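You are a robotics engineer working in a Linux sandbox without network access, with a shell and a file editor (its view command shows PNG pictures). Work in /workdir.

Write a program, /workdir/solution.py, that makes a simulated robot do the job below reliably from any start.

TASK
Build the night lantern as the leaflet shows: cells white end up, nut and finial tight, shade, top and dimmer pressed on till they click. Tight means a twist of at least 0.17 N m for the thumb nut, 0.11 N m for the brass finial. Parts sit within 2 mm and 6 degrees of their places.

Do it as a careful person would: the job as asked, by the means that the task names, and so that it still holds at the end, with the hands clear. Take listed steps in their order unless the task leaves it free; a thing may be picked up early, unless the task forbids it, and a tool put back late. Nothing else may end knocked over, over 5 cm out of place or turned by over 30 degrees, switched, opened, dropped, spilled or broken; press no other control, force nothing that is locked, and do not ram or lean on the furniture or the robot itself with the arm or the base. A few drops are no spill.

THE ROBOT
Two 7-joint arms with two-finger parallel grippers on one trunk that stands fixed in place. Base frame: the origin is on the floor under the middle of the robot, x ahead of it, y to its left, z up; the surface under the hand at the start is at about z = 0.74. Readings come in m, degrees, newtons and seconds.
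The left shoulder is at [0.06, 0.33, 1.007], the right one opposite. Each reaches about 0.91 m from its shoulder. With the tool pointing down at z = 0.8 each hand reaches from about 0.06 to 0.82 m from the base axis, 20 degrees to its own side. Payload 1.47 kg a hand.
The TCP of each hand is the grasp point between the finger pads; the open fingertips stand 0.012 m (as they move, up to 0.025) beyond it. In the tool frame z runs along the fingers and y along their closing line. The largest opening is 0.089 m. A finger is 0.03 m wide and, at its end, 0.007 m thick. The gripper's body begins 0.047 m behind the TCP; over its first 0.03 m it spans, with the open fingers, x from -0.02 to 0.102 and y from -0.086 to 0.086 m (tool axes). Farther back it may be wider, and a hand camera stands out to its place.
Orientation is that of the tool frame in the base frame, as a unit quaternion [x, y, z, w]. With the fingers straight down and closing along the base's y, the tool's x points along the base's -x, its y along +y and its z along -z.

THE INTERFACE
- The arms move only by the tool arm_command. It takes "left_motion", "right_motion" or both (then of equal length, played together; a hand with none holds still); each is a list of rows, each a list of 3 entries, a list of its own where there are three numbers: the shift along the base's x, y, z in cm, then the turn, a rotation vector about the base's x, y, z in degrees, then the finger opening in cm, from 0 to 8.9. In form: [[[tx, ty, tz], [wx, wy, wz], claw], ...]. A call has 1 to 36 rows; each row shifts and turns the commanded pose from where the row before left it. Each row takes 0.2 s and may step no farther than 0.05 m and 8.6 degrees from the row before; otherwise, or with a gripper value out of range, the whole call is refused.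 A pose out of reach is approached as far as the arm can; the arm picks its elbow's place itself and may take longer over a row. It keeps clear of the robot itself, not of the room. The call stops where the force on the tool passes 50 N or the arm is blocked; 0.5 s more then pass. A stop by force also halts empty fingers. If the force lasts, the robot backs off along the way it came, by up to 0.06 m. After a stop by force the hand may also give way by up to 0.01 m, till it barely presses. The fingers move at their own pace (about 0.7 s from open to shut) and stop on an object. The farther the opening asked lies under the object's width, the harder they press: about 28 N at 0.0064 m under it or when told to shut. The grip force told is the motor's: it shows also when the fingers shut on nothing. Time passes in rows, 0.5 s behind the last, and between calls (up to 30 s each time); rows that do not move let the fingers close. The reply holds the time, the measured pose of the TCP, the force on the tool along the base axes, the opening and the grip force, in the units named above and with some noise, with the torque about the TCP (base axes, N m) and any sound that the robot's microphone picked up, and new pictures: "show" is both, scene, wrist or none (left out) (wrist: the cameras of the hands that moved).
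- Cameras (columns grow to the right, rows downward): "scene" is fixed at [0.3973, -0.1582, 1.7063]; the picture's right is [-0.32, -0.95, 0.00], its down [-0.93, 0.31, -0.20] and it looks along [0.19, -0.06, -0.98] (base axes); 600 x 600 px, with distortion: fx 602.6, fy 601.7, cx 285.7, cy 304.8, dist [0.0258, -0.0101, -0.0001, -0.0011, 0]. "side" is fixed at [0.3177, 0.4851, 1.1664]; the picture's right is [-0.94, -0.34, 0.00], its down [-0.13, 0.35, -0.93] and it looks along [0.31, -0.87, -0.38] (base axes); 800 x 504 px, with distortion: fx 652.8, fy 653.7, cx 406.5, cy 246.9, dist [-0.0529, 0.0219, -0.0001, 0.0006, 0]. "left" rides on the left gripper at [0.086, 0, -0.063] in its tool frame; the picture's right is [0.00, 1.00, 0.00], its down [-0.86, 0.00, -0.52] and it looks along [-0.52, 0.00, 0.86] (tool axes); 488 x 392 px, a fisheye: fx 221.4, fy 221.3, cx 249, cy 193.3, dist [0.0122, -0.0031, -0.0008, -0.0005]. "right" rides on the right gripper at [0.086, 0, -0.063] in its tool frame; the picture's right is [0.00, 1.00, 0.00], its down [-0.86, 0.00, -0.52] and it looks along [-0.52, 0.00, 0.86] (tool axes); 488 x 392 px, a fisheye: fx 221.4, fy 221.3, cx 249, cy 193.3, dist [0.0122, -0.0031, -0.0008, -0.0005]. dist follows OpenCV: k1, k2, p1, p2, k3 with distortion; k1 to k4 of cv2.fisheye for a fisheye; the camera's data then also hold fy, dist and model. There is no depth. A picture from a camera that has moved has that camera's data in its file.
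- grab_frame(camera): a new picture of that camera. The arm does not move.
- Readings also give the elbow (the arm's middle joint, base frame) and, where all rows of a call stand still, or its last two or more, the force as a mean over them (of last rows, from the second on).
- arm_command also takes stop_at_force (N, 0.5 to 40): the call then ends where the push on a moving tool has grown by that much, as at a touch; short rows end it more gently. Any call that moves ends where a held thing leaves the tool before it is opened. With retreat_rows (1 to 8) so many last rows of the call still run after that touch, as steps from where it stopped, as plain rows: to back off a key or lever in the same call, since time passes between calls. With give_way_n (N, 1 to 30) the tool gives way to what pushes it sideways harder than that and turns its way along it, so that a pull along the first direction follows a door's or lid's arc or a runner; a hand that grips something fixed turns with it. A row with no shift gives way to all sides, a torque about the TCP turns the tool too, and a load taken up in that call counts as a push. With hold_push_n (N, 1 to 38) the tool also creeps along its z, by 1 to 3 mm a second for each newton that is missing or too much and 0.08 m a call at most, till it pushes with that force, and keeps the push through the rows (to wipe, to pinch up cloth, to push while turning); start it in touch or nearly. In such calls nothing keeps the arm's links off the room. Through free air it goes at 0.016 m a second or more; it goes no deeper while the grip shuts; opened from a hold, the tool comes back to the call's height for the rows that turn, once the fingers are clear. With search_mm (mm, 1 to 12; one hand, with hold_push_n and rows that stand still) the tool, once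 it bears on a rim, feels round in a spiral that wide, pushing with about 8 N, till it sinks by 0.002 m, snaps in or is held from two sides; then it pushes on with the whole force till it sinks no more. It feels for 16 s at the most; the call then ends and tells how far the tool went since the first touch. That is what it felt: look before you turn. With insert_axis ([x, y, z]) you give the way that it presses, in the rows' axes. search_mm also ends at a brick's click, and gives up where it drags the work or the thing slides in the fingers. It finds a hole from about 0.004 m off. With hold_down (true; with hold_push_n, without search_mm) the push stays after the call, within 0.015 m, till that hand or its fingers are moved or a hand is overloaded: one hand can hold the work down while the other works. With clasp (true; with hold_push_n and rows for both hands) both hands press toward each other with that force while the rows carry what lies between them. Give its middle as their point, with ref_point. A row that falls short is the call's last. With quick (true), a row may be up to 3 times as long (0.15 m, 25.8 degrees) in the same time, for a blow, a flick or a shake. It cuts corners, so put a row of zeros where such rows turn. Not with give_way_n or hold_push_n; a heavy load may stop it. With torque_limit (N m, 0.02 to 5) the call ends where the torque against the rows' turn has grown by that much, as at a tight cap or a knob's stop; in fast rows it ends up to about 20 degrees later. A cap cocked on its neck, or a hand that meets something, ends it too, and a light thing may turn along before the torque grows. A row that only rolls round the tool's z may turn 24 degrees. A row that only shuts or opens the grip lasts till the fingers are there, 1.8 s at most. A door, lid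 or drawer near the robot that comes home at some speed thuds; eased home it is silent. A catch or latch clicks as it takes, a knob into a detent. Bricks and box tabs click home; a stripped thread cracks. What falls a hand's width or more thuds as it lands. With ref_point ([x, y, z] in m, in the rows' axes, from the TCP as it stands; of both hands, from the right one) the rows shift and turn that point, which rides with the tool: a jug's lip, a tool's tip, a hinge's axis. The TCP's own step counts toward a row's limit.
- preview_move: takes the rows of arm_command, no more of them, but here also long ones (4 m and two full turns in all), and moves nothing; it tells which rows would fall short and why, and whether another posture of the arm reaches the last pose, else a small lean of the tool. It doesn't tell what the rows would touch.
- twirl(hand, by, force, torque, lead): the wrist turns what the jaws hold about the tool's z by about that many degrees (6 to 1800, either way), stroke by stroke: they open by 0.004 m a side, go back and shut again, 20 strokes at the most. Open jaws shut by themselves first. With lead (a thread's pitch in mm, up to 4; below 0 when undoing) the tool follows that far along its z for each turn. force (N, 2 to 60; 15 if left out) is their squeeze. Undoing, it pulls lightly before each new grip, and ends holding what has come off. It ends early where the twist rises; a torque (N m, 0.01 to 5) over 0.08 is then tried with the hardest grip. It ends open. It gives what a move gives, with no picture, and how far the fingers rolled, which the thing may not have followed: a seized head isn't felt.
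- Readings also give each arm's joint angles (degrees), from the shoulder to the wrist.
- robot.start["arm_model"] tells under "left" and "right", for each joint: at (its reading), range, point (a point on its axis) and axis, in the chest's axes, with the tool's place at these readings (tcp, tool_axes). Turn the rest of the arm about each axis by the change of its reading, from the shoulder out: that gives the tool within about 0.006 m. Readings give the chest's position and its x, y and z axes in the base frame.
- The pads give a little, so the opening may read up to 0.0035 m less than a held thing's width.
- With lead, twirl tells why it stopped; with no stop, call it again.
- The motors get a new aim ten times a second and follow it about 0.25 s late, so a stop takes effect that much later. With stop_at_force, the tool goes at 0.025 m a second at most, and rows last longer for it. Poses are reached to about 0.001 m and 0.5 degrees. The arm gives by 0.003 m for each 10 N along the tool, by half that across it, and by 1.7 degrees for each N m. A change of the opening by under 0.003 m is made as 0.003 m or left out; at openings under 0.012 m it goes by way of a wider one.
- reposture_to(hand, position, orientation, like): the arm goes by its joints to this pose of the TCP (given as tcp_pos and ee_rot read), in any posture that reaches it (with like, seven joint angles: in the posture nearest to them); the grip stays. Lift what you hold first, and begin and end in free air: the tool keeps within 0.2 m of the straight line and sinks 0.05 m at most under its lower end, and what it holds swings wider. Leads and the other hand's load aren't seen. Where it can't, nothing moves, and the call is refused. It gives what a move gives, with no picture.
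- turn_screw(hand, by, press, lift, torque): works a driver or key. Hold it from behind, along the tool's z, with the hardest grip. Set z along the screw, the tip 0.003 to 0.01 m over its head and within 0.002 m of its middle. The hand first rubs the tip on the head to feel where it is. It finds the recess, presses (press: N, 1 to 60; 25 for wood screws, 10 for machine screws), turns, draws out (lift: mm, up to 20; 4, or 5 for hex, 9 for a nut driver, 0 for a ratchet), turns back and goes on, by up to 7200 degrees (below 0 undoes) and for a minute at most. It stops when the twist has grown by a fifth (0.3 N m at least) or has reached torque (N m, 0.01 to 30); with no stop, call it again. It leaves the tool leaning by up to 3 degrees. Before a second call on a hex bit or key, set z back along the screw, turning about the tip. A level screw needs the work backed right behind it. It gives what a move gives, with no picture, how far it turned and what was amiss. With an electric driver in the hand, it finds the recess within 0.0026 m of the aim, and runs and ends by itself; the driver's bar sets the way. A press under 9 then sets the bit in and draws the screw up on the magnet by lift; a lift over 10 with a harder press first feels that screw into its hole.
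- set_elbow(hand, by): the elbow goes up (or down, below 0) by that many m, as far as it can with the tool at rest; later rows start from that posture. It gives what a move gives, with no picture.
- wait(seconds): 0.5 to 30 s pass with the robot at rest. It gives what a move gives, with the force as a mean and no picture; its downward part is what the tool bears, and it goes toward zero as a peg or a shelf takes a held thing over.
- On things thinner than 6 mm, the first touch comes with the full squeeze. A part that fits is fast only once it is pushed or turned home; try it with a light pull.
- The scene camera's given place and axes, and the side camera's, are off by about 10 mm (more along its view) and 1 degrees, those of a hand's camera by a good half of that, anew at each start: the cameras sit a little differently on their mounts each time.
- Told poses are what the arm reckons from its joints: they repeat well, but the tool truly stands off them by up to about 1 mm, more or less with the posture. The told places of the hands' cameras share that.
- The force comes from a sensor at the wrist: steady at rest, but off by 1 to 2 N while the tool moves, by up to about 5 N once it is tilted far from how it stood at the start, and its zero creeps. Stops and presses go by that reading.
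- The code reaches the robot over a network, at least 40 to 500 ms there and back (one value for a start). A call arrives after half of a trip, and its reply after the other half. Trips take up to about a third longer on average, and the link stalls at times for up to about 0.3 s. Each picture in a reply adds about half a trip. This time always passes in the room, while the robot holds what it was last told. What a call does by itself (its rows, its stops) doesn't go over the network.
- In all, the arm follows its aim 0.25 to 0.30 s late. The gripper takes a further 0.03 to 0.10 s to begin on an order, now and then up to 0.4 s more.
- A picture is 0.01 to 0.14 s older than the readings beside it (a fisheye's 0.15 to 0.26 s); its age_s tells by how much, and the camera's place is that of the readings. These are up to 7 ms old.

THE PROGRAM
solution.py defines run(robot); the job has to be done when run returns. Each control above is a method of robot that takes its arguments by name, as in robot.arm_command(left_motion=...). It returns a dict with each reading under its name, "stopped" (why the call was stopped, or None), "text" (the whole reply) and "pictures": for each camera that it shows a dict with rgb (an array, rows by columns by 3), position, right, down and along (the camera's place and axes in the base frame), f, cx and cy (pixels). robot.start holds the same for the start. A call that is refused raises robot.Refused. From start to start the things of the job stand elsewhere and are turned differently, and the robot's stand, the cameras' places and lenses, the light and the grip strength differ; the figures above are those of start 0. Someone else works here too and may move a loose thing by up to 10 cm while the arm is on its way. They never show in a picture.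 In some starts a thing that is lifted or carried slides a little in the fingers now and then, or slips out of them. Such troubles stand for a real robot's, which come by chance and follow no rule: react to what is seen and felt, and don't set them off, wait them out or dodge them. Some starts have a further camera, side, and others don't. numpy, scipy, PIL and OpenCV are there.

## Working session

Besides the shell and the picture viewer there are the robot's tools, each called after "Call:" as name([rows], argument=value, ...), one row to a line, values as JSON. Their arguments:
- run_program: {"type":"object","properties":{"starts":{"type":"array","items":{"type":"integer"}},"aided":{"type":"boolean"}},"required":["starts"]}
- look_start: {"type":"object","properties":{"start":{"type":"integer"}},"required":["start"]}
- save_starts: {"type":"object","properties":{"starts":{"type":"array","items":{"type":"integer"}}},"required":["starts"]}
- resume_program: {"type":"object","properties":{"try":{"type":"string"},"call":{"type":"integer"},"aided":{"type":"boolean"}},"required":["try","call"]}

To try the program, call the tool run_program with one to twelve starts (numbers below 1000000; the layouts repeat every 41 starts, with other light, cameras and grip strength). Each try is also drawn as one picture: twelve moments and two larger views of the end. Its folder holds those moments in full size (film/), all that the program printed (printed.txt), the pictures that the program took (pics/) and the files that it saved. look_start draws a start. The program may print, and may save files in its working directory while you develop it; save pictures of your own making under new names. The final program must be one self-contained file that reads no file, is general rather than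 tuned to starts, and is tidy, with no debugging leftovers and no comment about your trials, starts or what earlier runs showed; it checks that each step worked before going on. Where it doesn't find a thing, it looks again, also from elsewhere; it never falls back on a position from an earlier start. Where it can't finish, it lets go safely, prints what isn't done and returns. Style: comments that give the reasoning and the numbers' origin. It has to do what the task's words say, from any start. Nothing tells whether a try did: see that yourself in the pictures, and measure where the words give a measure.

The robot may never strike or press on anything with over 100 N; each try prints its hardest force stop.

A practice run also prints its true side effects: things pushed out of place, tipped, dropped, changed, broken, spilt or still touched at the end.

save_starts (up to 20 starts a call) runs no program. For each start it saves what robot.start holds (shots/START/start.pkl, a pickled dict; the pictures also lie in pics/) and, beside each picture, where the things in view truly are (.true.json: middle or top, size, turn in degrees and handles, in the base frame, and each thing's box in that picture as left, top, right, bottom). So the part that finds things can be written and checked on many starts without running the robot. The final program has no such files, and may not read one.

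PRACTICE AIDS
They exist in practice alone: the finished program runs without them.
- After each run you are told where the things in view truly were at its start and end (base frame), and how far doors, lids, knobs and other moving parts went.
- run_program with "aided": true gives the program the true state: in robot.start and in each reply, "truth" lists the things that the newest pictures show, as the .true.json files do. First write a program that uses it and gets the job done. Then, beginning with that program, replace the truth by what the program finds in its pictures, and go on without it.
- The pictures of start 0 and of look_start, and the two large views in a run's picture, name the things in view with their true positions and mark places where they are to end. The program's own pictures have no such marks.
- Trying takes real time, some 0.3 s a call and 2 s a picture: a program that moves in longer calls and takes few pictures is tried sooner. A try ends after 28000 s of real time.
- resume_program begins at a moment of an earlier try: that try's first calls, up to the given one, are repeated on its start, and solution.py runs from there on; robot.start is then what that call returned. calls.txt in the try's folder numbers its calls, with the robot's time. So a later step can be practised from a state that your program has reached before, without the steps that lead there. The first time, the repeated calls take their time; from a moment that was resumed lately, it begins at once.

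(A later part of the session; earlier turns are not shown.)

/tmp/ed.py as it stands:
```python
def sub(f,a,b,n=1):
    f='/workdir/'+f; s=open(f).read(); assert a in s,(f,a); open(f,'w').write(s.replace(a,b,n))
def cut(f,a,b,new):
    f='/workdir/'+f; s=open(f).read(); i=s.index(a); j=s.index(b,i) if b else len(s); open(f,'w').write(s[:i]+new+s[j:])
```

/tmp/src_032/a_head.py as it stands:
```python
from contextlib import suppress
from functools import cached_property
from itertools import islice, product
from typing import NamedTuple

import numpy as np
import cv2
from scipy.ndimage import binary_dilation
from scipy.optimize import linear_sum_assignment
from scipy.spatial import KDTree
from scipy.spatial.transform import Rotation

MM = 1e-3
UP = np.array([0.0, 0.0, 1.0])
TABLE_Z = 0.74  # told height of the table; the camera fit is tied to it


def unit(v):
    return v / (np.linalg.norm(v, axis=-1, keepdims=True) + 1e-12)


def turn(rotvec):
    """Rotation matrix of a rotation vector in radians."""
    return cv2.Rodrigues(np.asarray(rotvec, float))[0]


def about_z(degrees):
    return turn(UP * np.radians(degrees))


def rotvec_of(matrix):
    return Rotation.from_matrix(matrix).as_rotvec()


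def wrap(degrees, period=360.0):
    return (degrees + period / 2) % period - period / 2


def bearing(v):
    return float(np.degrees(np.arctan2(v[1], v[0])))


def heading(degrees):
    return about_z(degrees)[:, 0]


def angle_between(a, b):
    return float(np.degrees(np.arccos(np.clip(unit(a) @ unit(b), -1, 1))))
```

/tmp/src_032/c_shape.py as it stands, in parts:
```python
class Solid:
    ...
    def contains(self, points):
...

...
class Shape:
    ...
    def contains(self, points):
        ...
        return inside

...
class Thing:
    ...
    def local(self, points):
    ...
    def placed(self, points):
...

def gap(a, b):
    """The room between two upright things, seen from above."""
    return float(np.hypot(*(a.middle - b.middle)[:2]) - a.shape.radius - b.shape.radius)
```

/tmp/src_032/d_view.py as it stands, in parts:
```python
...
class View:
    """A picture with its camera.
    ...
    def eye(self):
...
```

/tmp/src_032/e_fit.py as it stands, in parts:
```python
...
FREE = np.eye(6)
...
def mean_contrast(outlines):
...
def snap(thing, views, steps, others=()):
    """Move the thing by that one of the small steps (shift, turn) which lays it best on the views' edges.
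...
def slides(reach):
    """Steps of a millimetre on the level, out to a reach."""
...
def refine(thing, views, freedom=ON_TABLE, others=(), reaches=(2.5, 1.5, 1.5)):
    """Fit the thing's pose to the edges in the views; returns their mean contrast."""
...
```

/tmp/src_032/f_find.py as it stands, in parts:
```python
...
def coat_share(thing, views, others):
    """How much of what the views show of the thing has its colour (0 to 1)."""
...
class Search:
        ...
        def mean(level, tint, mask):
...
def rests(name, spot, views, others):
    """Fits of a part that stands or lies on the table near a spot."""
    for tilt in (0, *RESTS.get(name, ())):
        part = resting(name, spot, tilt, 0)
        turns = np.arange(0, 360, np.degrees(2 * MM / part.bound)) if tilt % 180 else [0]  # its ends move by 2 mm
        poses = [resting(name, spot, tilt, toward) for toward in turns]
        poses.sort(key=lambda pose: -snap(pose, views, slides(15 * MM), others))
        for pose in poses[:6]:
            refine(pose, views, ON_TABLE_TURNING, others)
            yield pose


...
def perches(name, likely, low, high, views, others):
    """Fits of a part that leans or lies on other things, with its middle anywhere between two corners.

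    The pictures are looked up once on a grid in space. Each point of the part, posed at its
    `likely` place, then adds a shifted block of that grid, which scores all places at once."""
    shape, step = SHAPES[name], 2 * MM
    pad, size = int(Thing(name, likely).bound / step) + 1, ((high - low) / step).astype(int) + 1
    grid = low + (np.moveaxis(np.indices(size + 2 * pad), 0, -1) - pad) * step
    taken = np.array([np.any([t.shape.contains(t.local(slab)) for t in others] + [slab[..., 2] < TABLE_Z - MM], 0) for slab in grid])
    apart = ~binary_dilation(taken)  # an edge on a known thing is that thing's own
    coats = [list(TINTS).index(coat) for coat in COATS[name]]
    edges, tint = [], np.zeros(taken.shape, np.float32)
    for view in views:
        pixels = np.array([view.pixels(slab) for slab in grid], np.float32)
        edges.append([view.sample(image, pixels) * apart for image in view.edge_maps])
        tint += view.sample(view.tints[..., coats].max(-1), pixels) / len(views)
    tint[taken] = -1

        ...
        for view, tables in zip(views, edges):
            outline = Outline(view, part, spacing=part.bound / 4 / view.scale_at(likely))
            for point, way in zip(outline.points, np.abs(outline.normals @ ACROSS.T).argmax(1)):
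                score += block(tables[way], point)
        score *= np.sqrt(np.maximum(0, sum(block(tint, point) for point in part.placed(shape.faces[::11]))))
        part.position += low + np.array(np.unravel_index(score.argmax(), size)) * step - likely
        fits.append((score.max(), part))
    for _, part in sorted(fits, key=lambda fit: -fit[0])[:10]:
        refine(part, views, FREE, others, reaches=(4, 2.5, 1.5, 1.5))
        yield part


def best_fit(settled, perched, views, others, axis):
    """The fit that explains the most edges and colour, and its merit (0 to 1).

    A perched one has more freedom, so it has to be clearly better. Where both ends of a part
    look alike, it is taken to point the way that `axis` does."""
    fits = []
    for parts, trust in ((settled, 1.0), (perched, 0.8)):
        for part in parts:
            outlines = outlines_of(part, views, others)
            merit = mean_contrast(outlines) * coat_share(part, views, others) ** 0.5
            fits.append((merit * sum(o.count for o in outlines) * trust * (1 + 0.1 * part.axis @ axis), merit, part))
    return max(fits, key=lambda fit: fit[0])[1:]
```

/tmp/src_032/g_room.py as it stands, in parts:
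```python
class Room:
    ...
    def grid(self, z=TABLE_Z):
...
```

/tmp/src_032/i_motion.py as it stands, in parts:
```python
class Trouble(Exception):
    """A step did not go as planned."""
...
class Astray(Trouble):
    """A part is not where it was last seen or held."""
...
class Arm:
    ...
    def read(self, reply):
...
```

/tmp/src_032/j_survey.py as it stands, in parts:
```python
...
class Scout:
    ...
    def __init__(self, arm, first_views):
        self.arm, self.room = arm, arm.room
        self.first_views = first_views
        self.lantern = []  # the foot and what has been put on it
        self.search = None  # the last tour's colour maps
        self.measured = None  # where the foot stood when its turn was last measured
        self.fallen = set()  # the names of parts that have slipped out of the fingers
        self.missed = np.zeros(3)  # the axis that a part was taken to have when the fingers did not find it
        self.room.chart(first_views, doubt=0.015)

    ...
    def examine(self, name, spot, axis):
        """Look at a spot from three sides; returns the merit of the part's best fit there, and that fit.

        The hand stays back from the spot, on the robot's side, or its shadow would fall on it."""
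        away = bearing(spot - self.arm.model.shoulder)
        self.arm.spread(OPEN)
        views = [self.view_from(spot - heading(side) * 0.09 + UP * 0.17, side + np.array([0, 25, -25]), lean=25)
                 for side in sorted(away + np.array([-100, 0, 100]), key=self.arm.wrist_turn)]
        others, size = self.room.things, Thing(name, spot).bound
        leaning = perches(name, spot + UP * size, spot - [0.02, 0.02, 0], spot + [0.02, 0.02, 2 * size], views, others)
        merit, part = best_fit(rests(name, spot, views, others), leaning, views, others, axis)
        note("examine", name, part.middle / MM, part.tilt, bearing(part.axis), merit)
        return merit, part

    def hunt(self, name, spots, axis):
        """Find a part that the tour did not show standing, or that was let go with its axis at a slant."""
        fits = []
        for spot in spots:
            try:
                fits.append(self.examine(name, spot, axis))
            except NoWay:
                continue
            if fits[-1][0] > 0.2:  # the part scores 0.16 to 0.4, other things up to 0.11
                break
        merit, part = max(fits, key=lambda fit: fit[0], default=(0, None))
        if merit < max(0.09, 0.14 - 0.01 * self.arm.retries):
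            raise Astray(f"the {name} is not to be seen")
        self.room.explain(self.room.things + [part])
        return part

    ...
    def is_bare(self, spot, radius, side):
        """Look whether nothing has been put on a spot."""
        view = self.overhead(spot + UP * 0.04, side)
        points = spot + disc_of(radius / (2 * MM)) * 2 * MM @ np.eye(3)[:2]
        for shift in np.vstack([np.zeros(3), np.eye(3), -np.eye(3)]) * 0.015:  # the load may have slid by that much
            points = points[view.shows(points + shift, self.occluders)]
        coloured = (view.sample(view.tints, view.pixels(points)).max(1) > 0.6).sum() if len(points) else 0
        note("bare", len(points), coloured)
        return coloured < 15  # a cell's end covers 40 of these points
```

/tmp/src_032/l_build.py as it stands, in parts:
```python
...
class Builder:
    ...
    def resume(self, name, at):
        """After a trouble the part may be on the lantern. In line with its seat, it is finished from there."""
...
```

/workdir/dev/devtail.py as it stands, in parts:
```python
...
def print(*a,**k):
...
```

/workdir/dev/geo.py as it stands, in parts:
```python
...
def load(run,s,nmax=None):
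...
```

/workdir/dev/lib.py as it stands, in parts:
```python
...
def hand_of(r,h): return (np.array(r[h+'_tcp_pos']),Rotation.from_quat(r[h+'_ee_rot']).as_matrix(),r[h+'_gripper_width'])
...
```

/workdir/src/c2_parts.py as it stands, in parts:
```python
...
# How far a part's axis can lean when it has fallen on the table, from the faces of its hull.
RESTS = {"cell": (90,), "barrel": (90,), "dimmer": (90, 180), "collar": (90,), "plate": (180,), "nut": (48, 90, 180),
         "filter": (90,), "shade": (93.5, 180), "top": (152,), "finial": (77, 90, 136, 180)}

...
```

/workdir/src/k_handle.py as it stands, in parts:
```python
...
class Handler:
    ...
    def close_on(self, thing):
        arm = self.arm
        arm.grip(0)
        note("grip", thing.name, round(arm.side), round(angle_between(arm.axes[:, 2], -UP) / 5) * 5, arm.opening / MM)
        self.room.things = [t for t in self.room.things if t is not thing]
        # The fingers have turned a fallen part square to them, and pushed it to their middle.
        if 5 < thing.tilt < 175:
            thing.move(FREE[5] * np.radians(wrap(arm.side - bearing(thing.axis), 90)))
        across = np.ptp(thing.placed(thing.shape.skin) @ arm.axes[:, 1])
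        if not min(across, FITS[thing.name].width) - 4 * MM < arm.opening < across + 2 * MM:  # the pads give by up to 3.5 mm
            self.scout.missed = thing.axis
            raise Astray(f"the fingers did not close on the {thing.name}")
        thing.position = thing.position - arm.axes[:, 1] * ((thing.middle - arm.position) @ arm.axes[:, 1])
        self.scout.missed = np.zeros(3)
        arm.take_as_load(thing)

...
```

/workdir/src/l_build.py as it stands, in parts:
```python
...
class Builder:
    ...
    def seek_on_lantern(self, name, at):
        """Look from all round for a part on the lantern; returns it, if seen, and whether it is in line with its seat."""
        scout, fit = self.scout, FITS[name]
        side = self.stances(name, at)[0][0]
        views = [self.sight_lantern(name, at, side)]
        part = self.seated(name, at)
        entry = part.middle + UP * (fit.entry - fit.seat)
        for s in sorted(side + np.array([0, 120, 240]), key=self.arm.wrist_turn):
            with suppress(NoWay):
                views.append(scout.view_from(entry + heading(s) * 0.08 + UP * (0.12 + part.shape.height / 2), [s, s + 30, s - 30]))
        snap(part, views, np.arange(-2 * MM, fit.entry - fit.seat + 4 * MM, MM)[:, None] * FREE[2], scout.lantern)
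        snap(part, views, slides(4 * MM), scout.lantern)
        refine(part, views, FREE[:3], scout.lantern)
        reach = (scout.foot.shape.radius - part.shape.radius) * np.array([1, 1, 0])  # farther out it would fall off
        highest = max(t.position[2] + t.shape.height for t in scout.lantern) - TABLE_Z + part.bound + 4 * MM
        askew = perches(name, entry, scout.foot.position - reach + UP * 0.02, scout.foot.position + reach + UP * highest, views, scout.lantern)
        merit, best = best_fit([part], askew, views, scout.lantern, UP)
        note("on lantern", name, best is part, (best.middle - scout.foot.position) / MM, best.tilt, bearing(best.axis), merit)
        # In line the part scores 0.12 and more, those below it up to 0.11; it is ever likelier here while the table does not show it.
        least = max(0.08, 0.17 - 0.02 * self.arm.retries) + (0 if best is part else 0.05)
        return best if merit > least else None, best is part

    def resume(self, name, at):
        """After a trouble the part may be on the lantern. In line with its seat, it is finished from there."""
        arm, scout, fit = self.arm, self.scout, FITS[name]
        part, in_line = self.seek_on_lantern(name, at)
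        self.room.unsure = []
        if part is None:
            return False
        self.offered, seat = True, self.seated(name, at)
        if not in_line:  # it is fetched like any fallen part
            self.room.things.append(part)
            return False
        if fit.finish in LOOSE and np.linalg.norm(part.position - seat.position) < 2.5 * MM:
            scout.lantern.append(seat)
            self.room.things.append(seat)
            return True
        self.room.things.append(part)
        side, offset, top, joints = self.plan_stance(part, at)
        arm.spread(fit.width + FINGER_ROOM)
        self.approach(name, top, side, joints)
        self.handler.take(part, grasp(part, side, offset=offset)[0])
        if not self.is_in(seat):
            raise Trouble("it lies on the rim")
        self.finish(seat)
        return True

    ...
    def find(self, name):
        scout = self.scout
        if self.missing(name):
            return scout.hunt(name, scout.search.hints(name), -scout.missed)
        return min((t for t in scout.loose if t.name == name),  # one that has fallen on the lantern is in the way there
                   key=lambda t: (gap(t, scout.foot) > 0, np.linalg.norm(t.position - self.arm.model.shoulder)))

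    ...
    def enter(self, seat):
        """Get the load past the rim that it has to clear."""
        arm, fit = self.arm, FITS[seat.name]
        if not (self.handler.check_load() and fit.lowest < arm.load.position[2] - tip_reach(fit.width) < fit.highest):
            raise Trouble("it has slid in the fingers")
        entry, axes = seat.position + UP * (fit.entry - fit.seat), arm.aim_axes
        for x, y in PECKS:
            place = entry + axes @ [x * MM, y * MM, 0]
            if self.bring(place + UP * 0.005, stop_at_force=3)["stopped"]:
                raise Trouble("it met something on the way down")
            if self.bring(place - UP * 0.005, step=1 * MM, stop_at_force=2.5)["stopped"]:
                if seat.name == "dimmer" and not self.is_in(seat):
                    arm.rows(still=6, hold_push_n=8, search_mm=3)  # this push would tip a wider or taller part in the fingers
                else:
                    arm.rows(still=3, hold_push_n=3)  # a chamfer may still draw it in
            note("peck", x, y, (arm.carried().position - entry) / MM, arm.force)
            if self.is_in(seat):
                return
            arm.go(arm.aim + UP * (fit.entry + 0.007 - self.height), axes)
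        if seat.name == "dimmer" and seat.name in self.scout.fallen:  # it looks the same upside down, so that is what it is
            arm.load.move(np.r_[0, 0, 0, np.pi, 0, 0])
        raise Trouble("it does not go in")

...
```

```bash
cd /workdir; export OMP_NUM_THREADS=1 OPENBLAS_NUM_THREADS=1; cat > /tmp/e3.py <<'E'
exec(open('/tmp/ed.py').read())
sub('src/c2_parts.py','"plate": (180,)','"plate": (90, 180)')
sub('src/c2_parts.py','"top": (152,), "finial": (77, 90, 136, 180)','"top": (90, 154), "finial": (75, 90, 136, 180)')
sub('src/f_find.py','''        poses.sort(key=lambda pose: -snap(pose, views, slides(15 * MM), others))
''','''        for pose in poses:  # a part that topples rolls on by up to 30 mm
            snap(pose, views, 2 * slides(15 * MM), others)
        poses.sort(key=lambda pose: -snap(pose, views, slides(3 * MM), others))
''')
sub('src/f_find.py','''    taken = np.array([np.any([t.shape.contains(t.local(slab)) for t in others] + [slab[..., 2] < TABLE_Z - MM], 0) for slab in grid])
''','''    taken = np.array([inside(slab, others) for slab in grid])
    if not taken.any():
        return
    taken |= grid[..., 2] < TABLE_Z - MM
''')
sub('src/f_find.py','''        refine(part, views, FREE, others, reaches=(4, 2.5, 1.5, 1.5))
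        yield part
''','''        refine(part, views, FREE, others, reaches=(4, 2.5, 1.5, 1.5))
        points = part.placed(shape.faces)
        sunk = np.mean(inside(points, others) | (points[:, 2] < TABLE_Z - MM))  # a true fit has up to 1 % there
        if sunk < 0.03 and inside(points[:, None] + 4 * MM * AROUND, others).any():
            yield part
''')
sub('src/f_find.py','''    A perched one has more freedom, so it has to be clearly better. Where both ends of a part
    look alike, it is taken to point the way that `axis` does."""''','''    An edge under 0.12, which shading and grain can give, counts against it. A perched fit has
    more freedom, so it has to be clearly better. Where both ends of a part look alike, it is
    taken to point the way that `axis` does."""''')
sub('src/f_find.py','''            merit = mean_contrast(outlines) * coat_share(part, views, others) ** 0.5
            fits.append((merit * sum(o.count for o in outlines) * trust * (1 + 0.1 * part.axis @ axis), merit, part))
''','''            contrast, coat = mean_contrast(outlines), coat_share(part, views, others) ** 0.5
            evidence = max(0.1 * contrast, contrast - 0.12) * sum(o.count for o in outlines) * min(coat, 0.7)
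            fits.append((evidence * trust * (1 + 0.1 * part.axis @ axis), contrast * coat, part))
''')
sub('src/c_shape.py','''def gap(a, b):''','''def inside(points, things):
    """Which of the points lie in one of the things."""
    return np.any([t.shape.contains(t.local(points)) for t in things], axis=0)


def gap(a, b):''')
sub('src/a_head.py','''TABLE_Z =''','''AROUND = np.vstack([np.zeros(3), np.eye(3), -np.eye(3)])  # a point and its six neighbours
TABLE_Z =''')
sub('src/j_survey.py','np.vstack([np.zeros(3), np.eye(3), -np.eye(3)]) * 0.015','AROUND * 0.015')
sub('src/j_survey.py','''        self.missed = np.zeros(3)  # the axis that a part was taken to have when the fingers did not find it
''','''        self.guess = UP  # which way a lost part is taken to point where the pictures leave it open
        self.misses = 0  # hunts in a row that have found nothing
''')
sub('src/j_survey.py','''spot - [0.02, 0.02, 0], spot + [0.02, 0.02, 2 * size]''','''spot - [0.025, 0.025, 0], spot + [0.025, 0.025, 2 * size]''')
sub('src/j_survey.py','''        if merit < max(0.09, 0.14 - 0.01 * self.arm.retries):
            raise Astray(f"the {name} is not to be seen")
''','''        if merit < max(0.09, 0.14 - 0.02 * self.misses):
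            self.misses += 1
            raise Astray(f"the {name} is not to be seen")
        self.misses = 0
''')
sub('src/k_handle.py','self.scout.missed = thing.axis','self.scout.guess = -thing.axis')
sub('src/k_handle.py','self.scout.missed = np.zeros(3)','self.scout.guess = UP')
sub('src/l_build.py','-scout.missed)','scout.guess)')
cut('src/l_build.py','        # In line the part scores 0.12','    def resume(','''        # The part scores 0.12 to 0.37, those below it up to 0.14; it is ever likelier here while the table does not show it.
        if merit < max(0.08, 0.17 - 0.03 * scout.misses):
            return None, False
        scout.misses = 0
        return best, best is part

''')
cut('src/l_build.py','        if seat.name == "dimmer" and seat.name in self.scout.fallen','        raise Trouble("it does not go in")','')
E
python3 /tmp/e3.py; grep -n "missed" src/*.py; cat > /tmp/t12.py <<'E'
import sys; sys.path.insert(0,'/workdir/dev')
from lib import *
import time,re
k=int(sys.argv[1]); jobs=[]
for run,n,mount,pics,v,fit in pickle.load(open('/tmp/dim.pkl','rb')): jobs.append((run,n,'dimmer',mount,pics,v,fit[:2]))
for d in pickle.load(open('/tmp/exam.pkl','rb'))[1::2]: jobs.append((d['run'],d['call'],d['name'],d['mount'],d['pics'],[*d['mid']/MM,d['tilt']],d['mid'][:2]/MM))
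run='/workdir/runs/032_start92'; st,log=pickle.load(open(run+'/log.pkl','rb')); notes=open(run+'/notes.txt').read().splitlines(); mount=pickle.load(open(run+'/seek_712.pkl','rb'))[3]
for i,l in enumerate(notes):
    if 'examine top' in l:
        n=int(l.split()[0]); v=[float(x) for x in re.findall(r'-?\d+\.?\d*',notes[i+1].split('true')[1])]
        jobs.append(('92',n,'top',mount,[(r['pictures']['right'],hand_of(r,'right')) for _,kw,r in log[:n] if not isinstance(r,str) and r.get('pictures')][-3:],v,v[:2]))
rng=np.random.default_rng(0)
for run,n,name,mount,pics,v,_ in jobs[k::2]:
    views=[View(p,mount,h) for p,h in pics]; true=np.array(v[:3])*MM; spot=np.r_[true[:2],TABLE_Z]+heading(rng.uniform(0,360))*0.022; t=time.time()
    m,p=best_fit(rests(name,spot,views,[]),[],views,[],UP)
    print(run[-6:],n,name,v[3],'->',round(p.tilt),round(np.linalg.norm(p.middle-true)/MM),round(m,2),f'{time.time()-t:.0f}s','' if abs(p.tilt-v[3])<8 else 'XXX',flush=True)
E
(python3 /tmp/t12.py 0 > /tmp/t9a.txt 2>&1 &); python3 /tmp/t12.py 1 > /tmp/t9b.txt 2>&1; sleep 8; cat /tmp/t9a.txt /tmp/t9b.txt
```

```text
tart91 552 dimmer 90.0 -> 90 1 0.19 2s 
tart91 631 dimmer 90.0 -> 90 1 0.22 1s 
tart91 692 dimmer 180.0 -> 180 1 0.32 2s 
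tart91 815 dimmer 180.0 -> 180 2 0.31 2s 
tart94 448 dimmer 0.0 -> 0 1 0.35 1s 
tart94 512 dimmer 90.0 -> 0 2 0.22 1s XXX
tart94 611 dimmer 90.0 -> 0 2 0.22 1s XXX
tart94 671 dimmer 90.0 -> 90 1 0.2 1s 
tart16 99 finial 180.0 -> 0 5 0.11 11s XXX
tart16 202 top 0.0 -> 154 5 0.2 17s XXX
tart18 115 nut 0.0 -> 0 0 0.26 6s 
tart18 209 top 0.0 -> 0 0 0.41 20s 
start5 323 dimmer 0.0 -> 0 0 0.27 1s 
start5 1289 finial 77.0 -> 75 0 0.17 9s 
tart21 432 finial 0.0 -> 136 3 0.31 8s XXX
tart25 113 cell 90.0 -> 90 0 0.21 4s 
tart45 161 collar 0.0 -> 0 0 0.43 14s 
art111 244 collar 0.0 -> 0 0 0.33 12s 
art111 663 nut 0.0 -> 0 0 0.29 6s 
92 525 top 155.0 -> 154 0 0.44 12s 
92 621 top 155.0 -> 154 0 0.39 13s 
92 688 top 155.0 -> 154 1 0.31 17s 
92 758 top 0.0 -> 0 1 0.34 16s 
tart91 607 dimmer 90.0 -> 90 1 0.26 2s 
tart91 663 dimmer 90.0 -> 90 1 0.21 1s 
tart91 748 dimmer 180.0 -> 180 1 0.31 1s 
tart91 870 dimmer 180.0 -> 180 1 0.29 1s 
tart94 477 dimmer 90.0 -> 90 1 0.15 1s 
tart94 565 dimmer 90.0 -> 0 2 0.22 1s XXX
tart94 637 dimmer 90.0 -> 90 1 0.22 1s 
tart16 63 cell 90.0 -> 90 2 0.1 5s 
tart16 135 dimmer 0.0 -> 0 7 0.08 2s 
tart18 79 cell 90.0 -> 90 0 0.22 5s 
tart18 172 shade 0.0 -> 0 0 0.34 17s 
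start5 64 cell 90.0 -> 90 0 0.24 5s 
start5 1143 shade 0.0 -> 0 0 0.41 14s 
tart15 96 cell 90.0 -> 90 0 0.27 5s 
tart21 588 finial 90.0 -> 90 0 0.14 8s 
tart15 132 barrel 0.0 -> 0 0 0.37 14s 
tart64 424 finial 0.0 -> 0 0 0.12 8s 
art111 335 collar 0.0 -> 0 0 0.38 10s 
tart42 227 collar 0.0 -> 0 0 0.33 9s 
92 571 top 0.0 -> 0 1 0.34 11s 
92 656 top 0.0 -> 0 1 0.34 14s 
92 723 top 155.0 -> 154 1 0.33 14s 
92 787 top 90.0 -> 90 0 0.15 13s 
92 859 top 0.0 -> 0 1 0.34 13s 
```

```bash
cd /workdir; ls; wc -l src/*.py; cat dev/build.py; cat /tmp/t12.py
```

```text
dev
pics
runs
seek_0.pkl
shots
solution.py
src
start0
view
    50 src/a_head.py
    68 src/c2_parts.py
   149 src/c_shape.py
   181 src/d_view.py
   165 src/e_fit.py
   172 src/f_find.py
   113 src/g_room.py
   135 src/h_arm.py
   270 src/i_motion.py
   210 src/j_survey.py
   187 src/k_handle.py
    52 src/k_helper.py
   379 src/l_build.py
  2131 total
import sys,glob
files=sorted(glob.glob('/workdir/src/*.py'),key=lambda f:f.split('/')[-1].replace('c2','cz'))
upto=sys.argv[1]
files=[f for f in files if f.split('/')[-1][0]<=upto]
s=''.join(open(f).read() for f in files+sys.argv[2:])
open('/workdir/solution.py','w').write(s)
compile(s,'solution.py','exec'); print(len(s.splitlines()),'lines')
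import sys; sys.path.insert(0,'/workdir/dev')
from lib import *
import time,re
k=int(sys.argv[1]); jobs=[]
for run,n,mount,pics,v,fit in pickle.load(open('/tmp/dim.pkl','rb')): jobs.append((run,n,'dimmer',mount,pics,v,fit[:2]))
for d in pickle.load(open('/tmp/exam.pkl','rb'))[1::2]: jobs.append((d['run'],d['call'],d['name'],d['mount'],d['pics'],[*d['mid']/MM,d['tilt']],d['mid'][:2]/MM))
run='/workdir/runs/032_start92'; st,log=pickle.load(open(run+'/log.pkl','rb')); notes=open(run+'/notes.txt').read().splitlines(); mount=pickle.load(open(run+'/seek_712.pkl','rb'))[3]
for i,l in enumerate(notes):
    if 'examine top' in l:
        n=int(l.split()[0]); v=[float(x) for x in re.findall(r'-?\d+\.?\d*',notes[i+1].split('true')[1])]
        jobs.append(('92',n,'top',mount,[(r['pictures']['right'],hand_of(r,'right')) for _,kw,r in log[:n] if not isinstance(r,str) and r.get('pictures')][-3:],v,v[:2]))
rng=np.random.default_rng(0)
for run,n,name,mount,pics,v,_ in jobs[k::2]:
    views=[View(p,mount,h) for p,h in pics]; true=np.array(v[:3])*MM; spot=np.r_[true[:2],TABLE_Z]+heading(rng.uniform(0,360))*0.022; t=time.time()
    m,p=best_fit(rests(name,spot,views,[]),[],views,[],UP)
    print(run[-6:],n,name,v[3],'->',round(p.tilt),round(np.linalg.norm(p.middle-true)/MM),round(m,2),f'{time.time()-t:.0f}s','' if abs(p.tilt-v[3])<8 else 'XXX',flush=True)
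```

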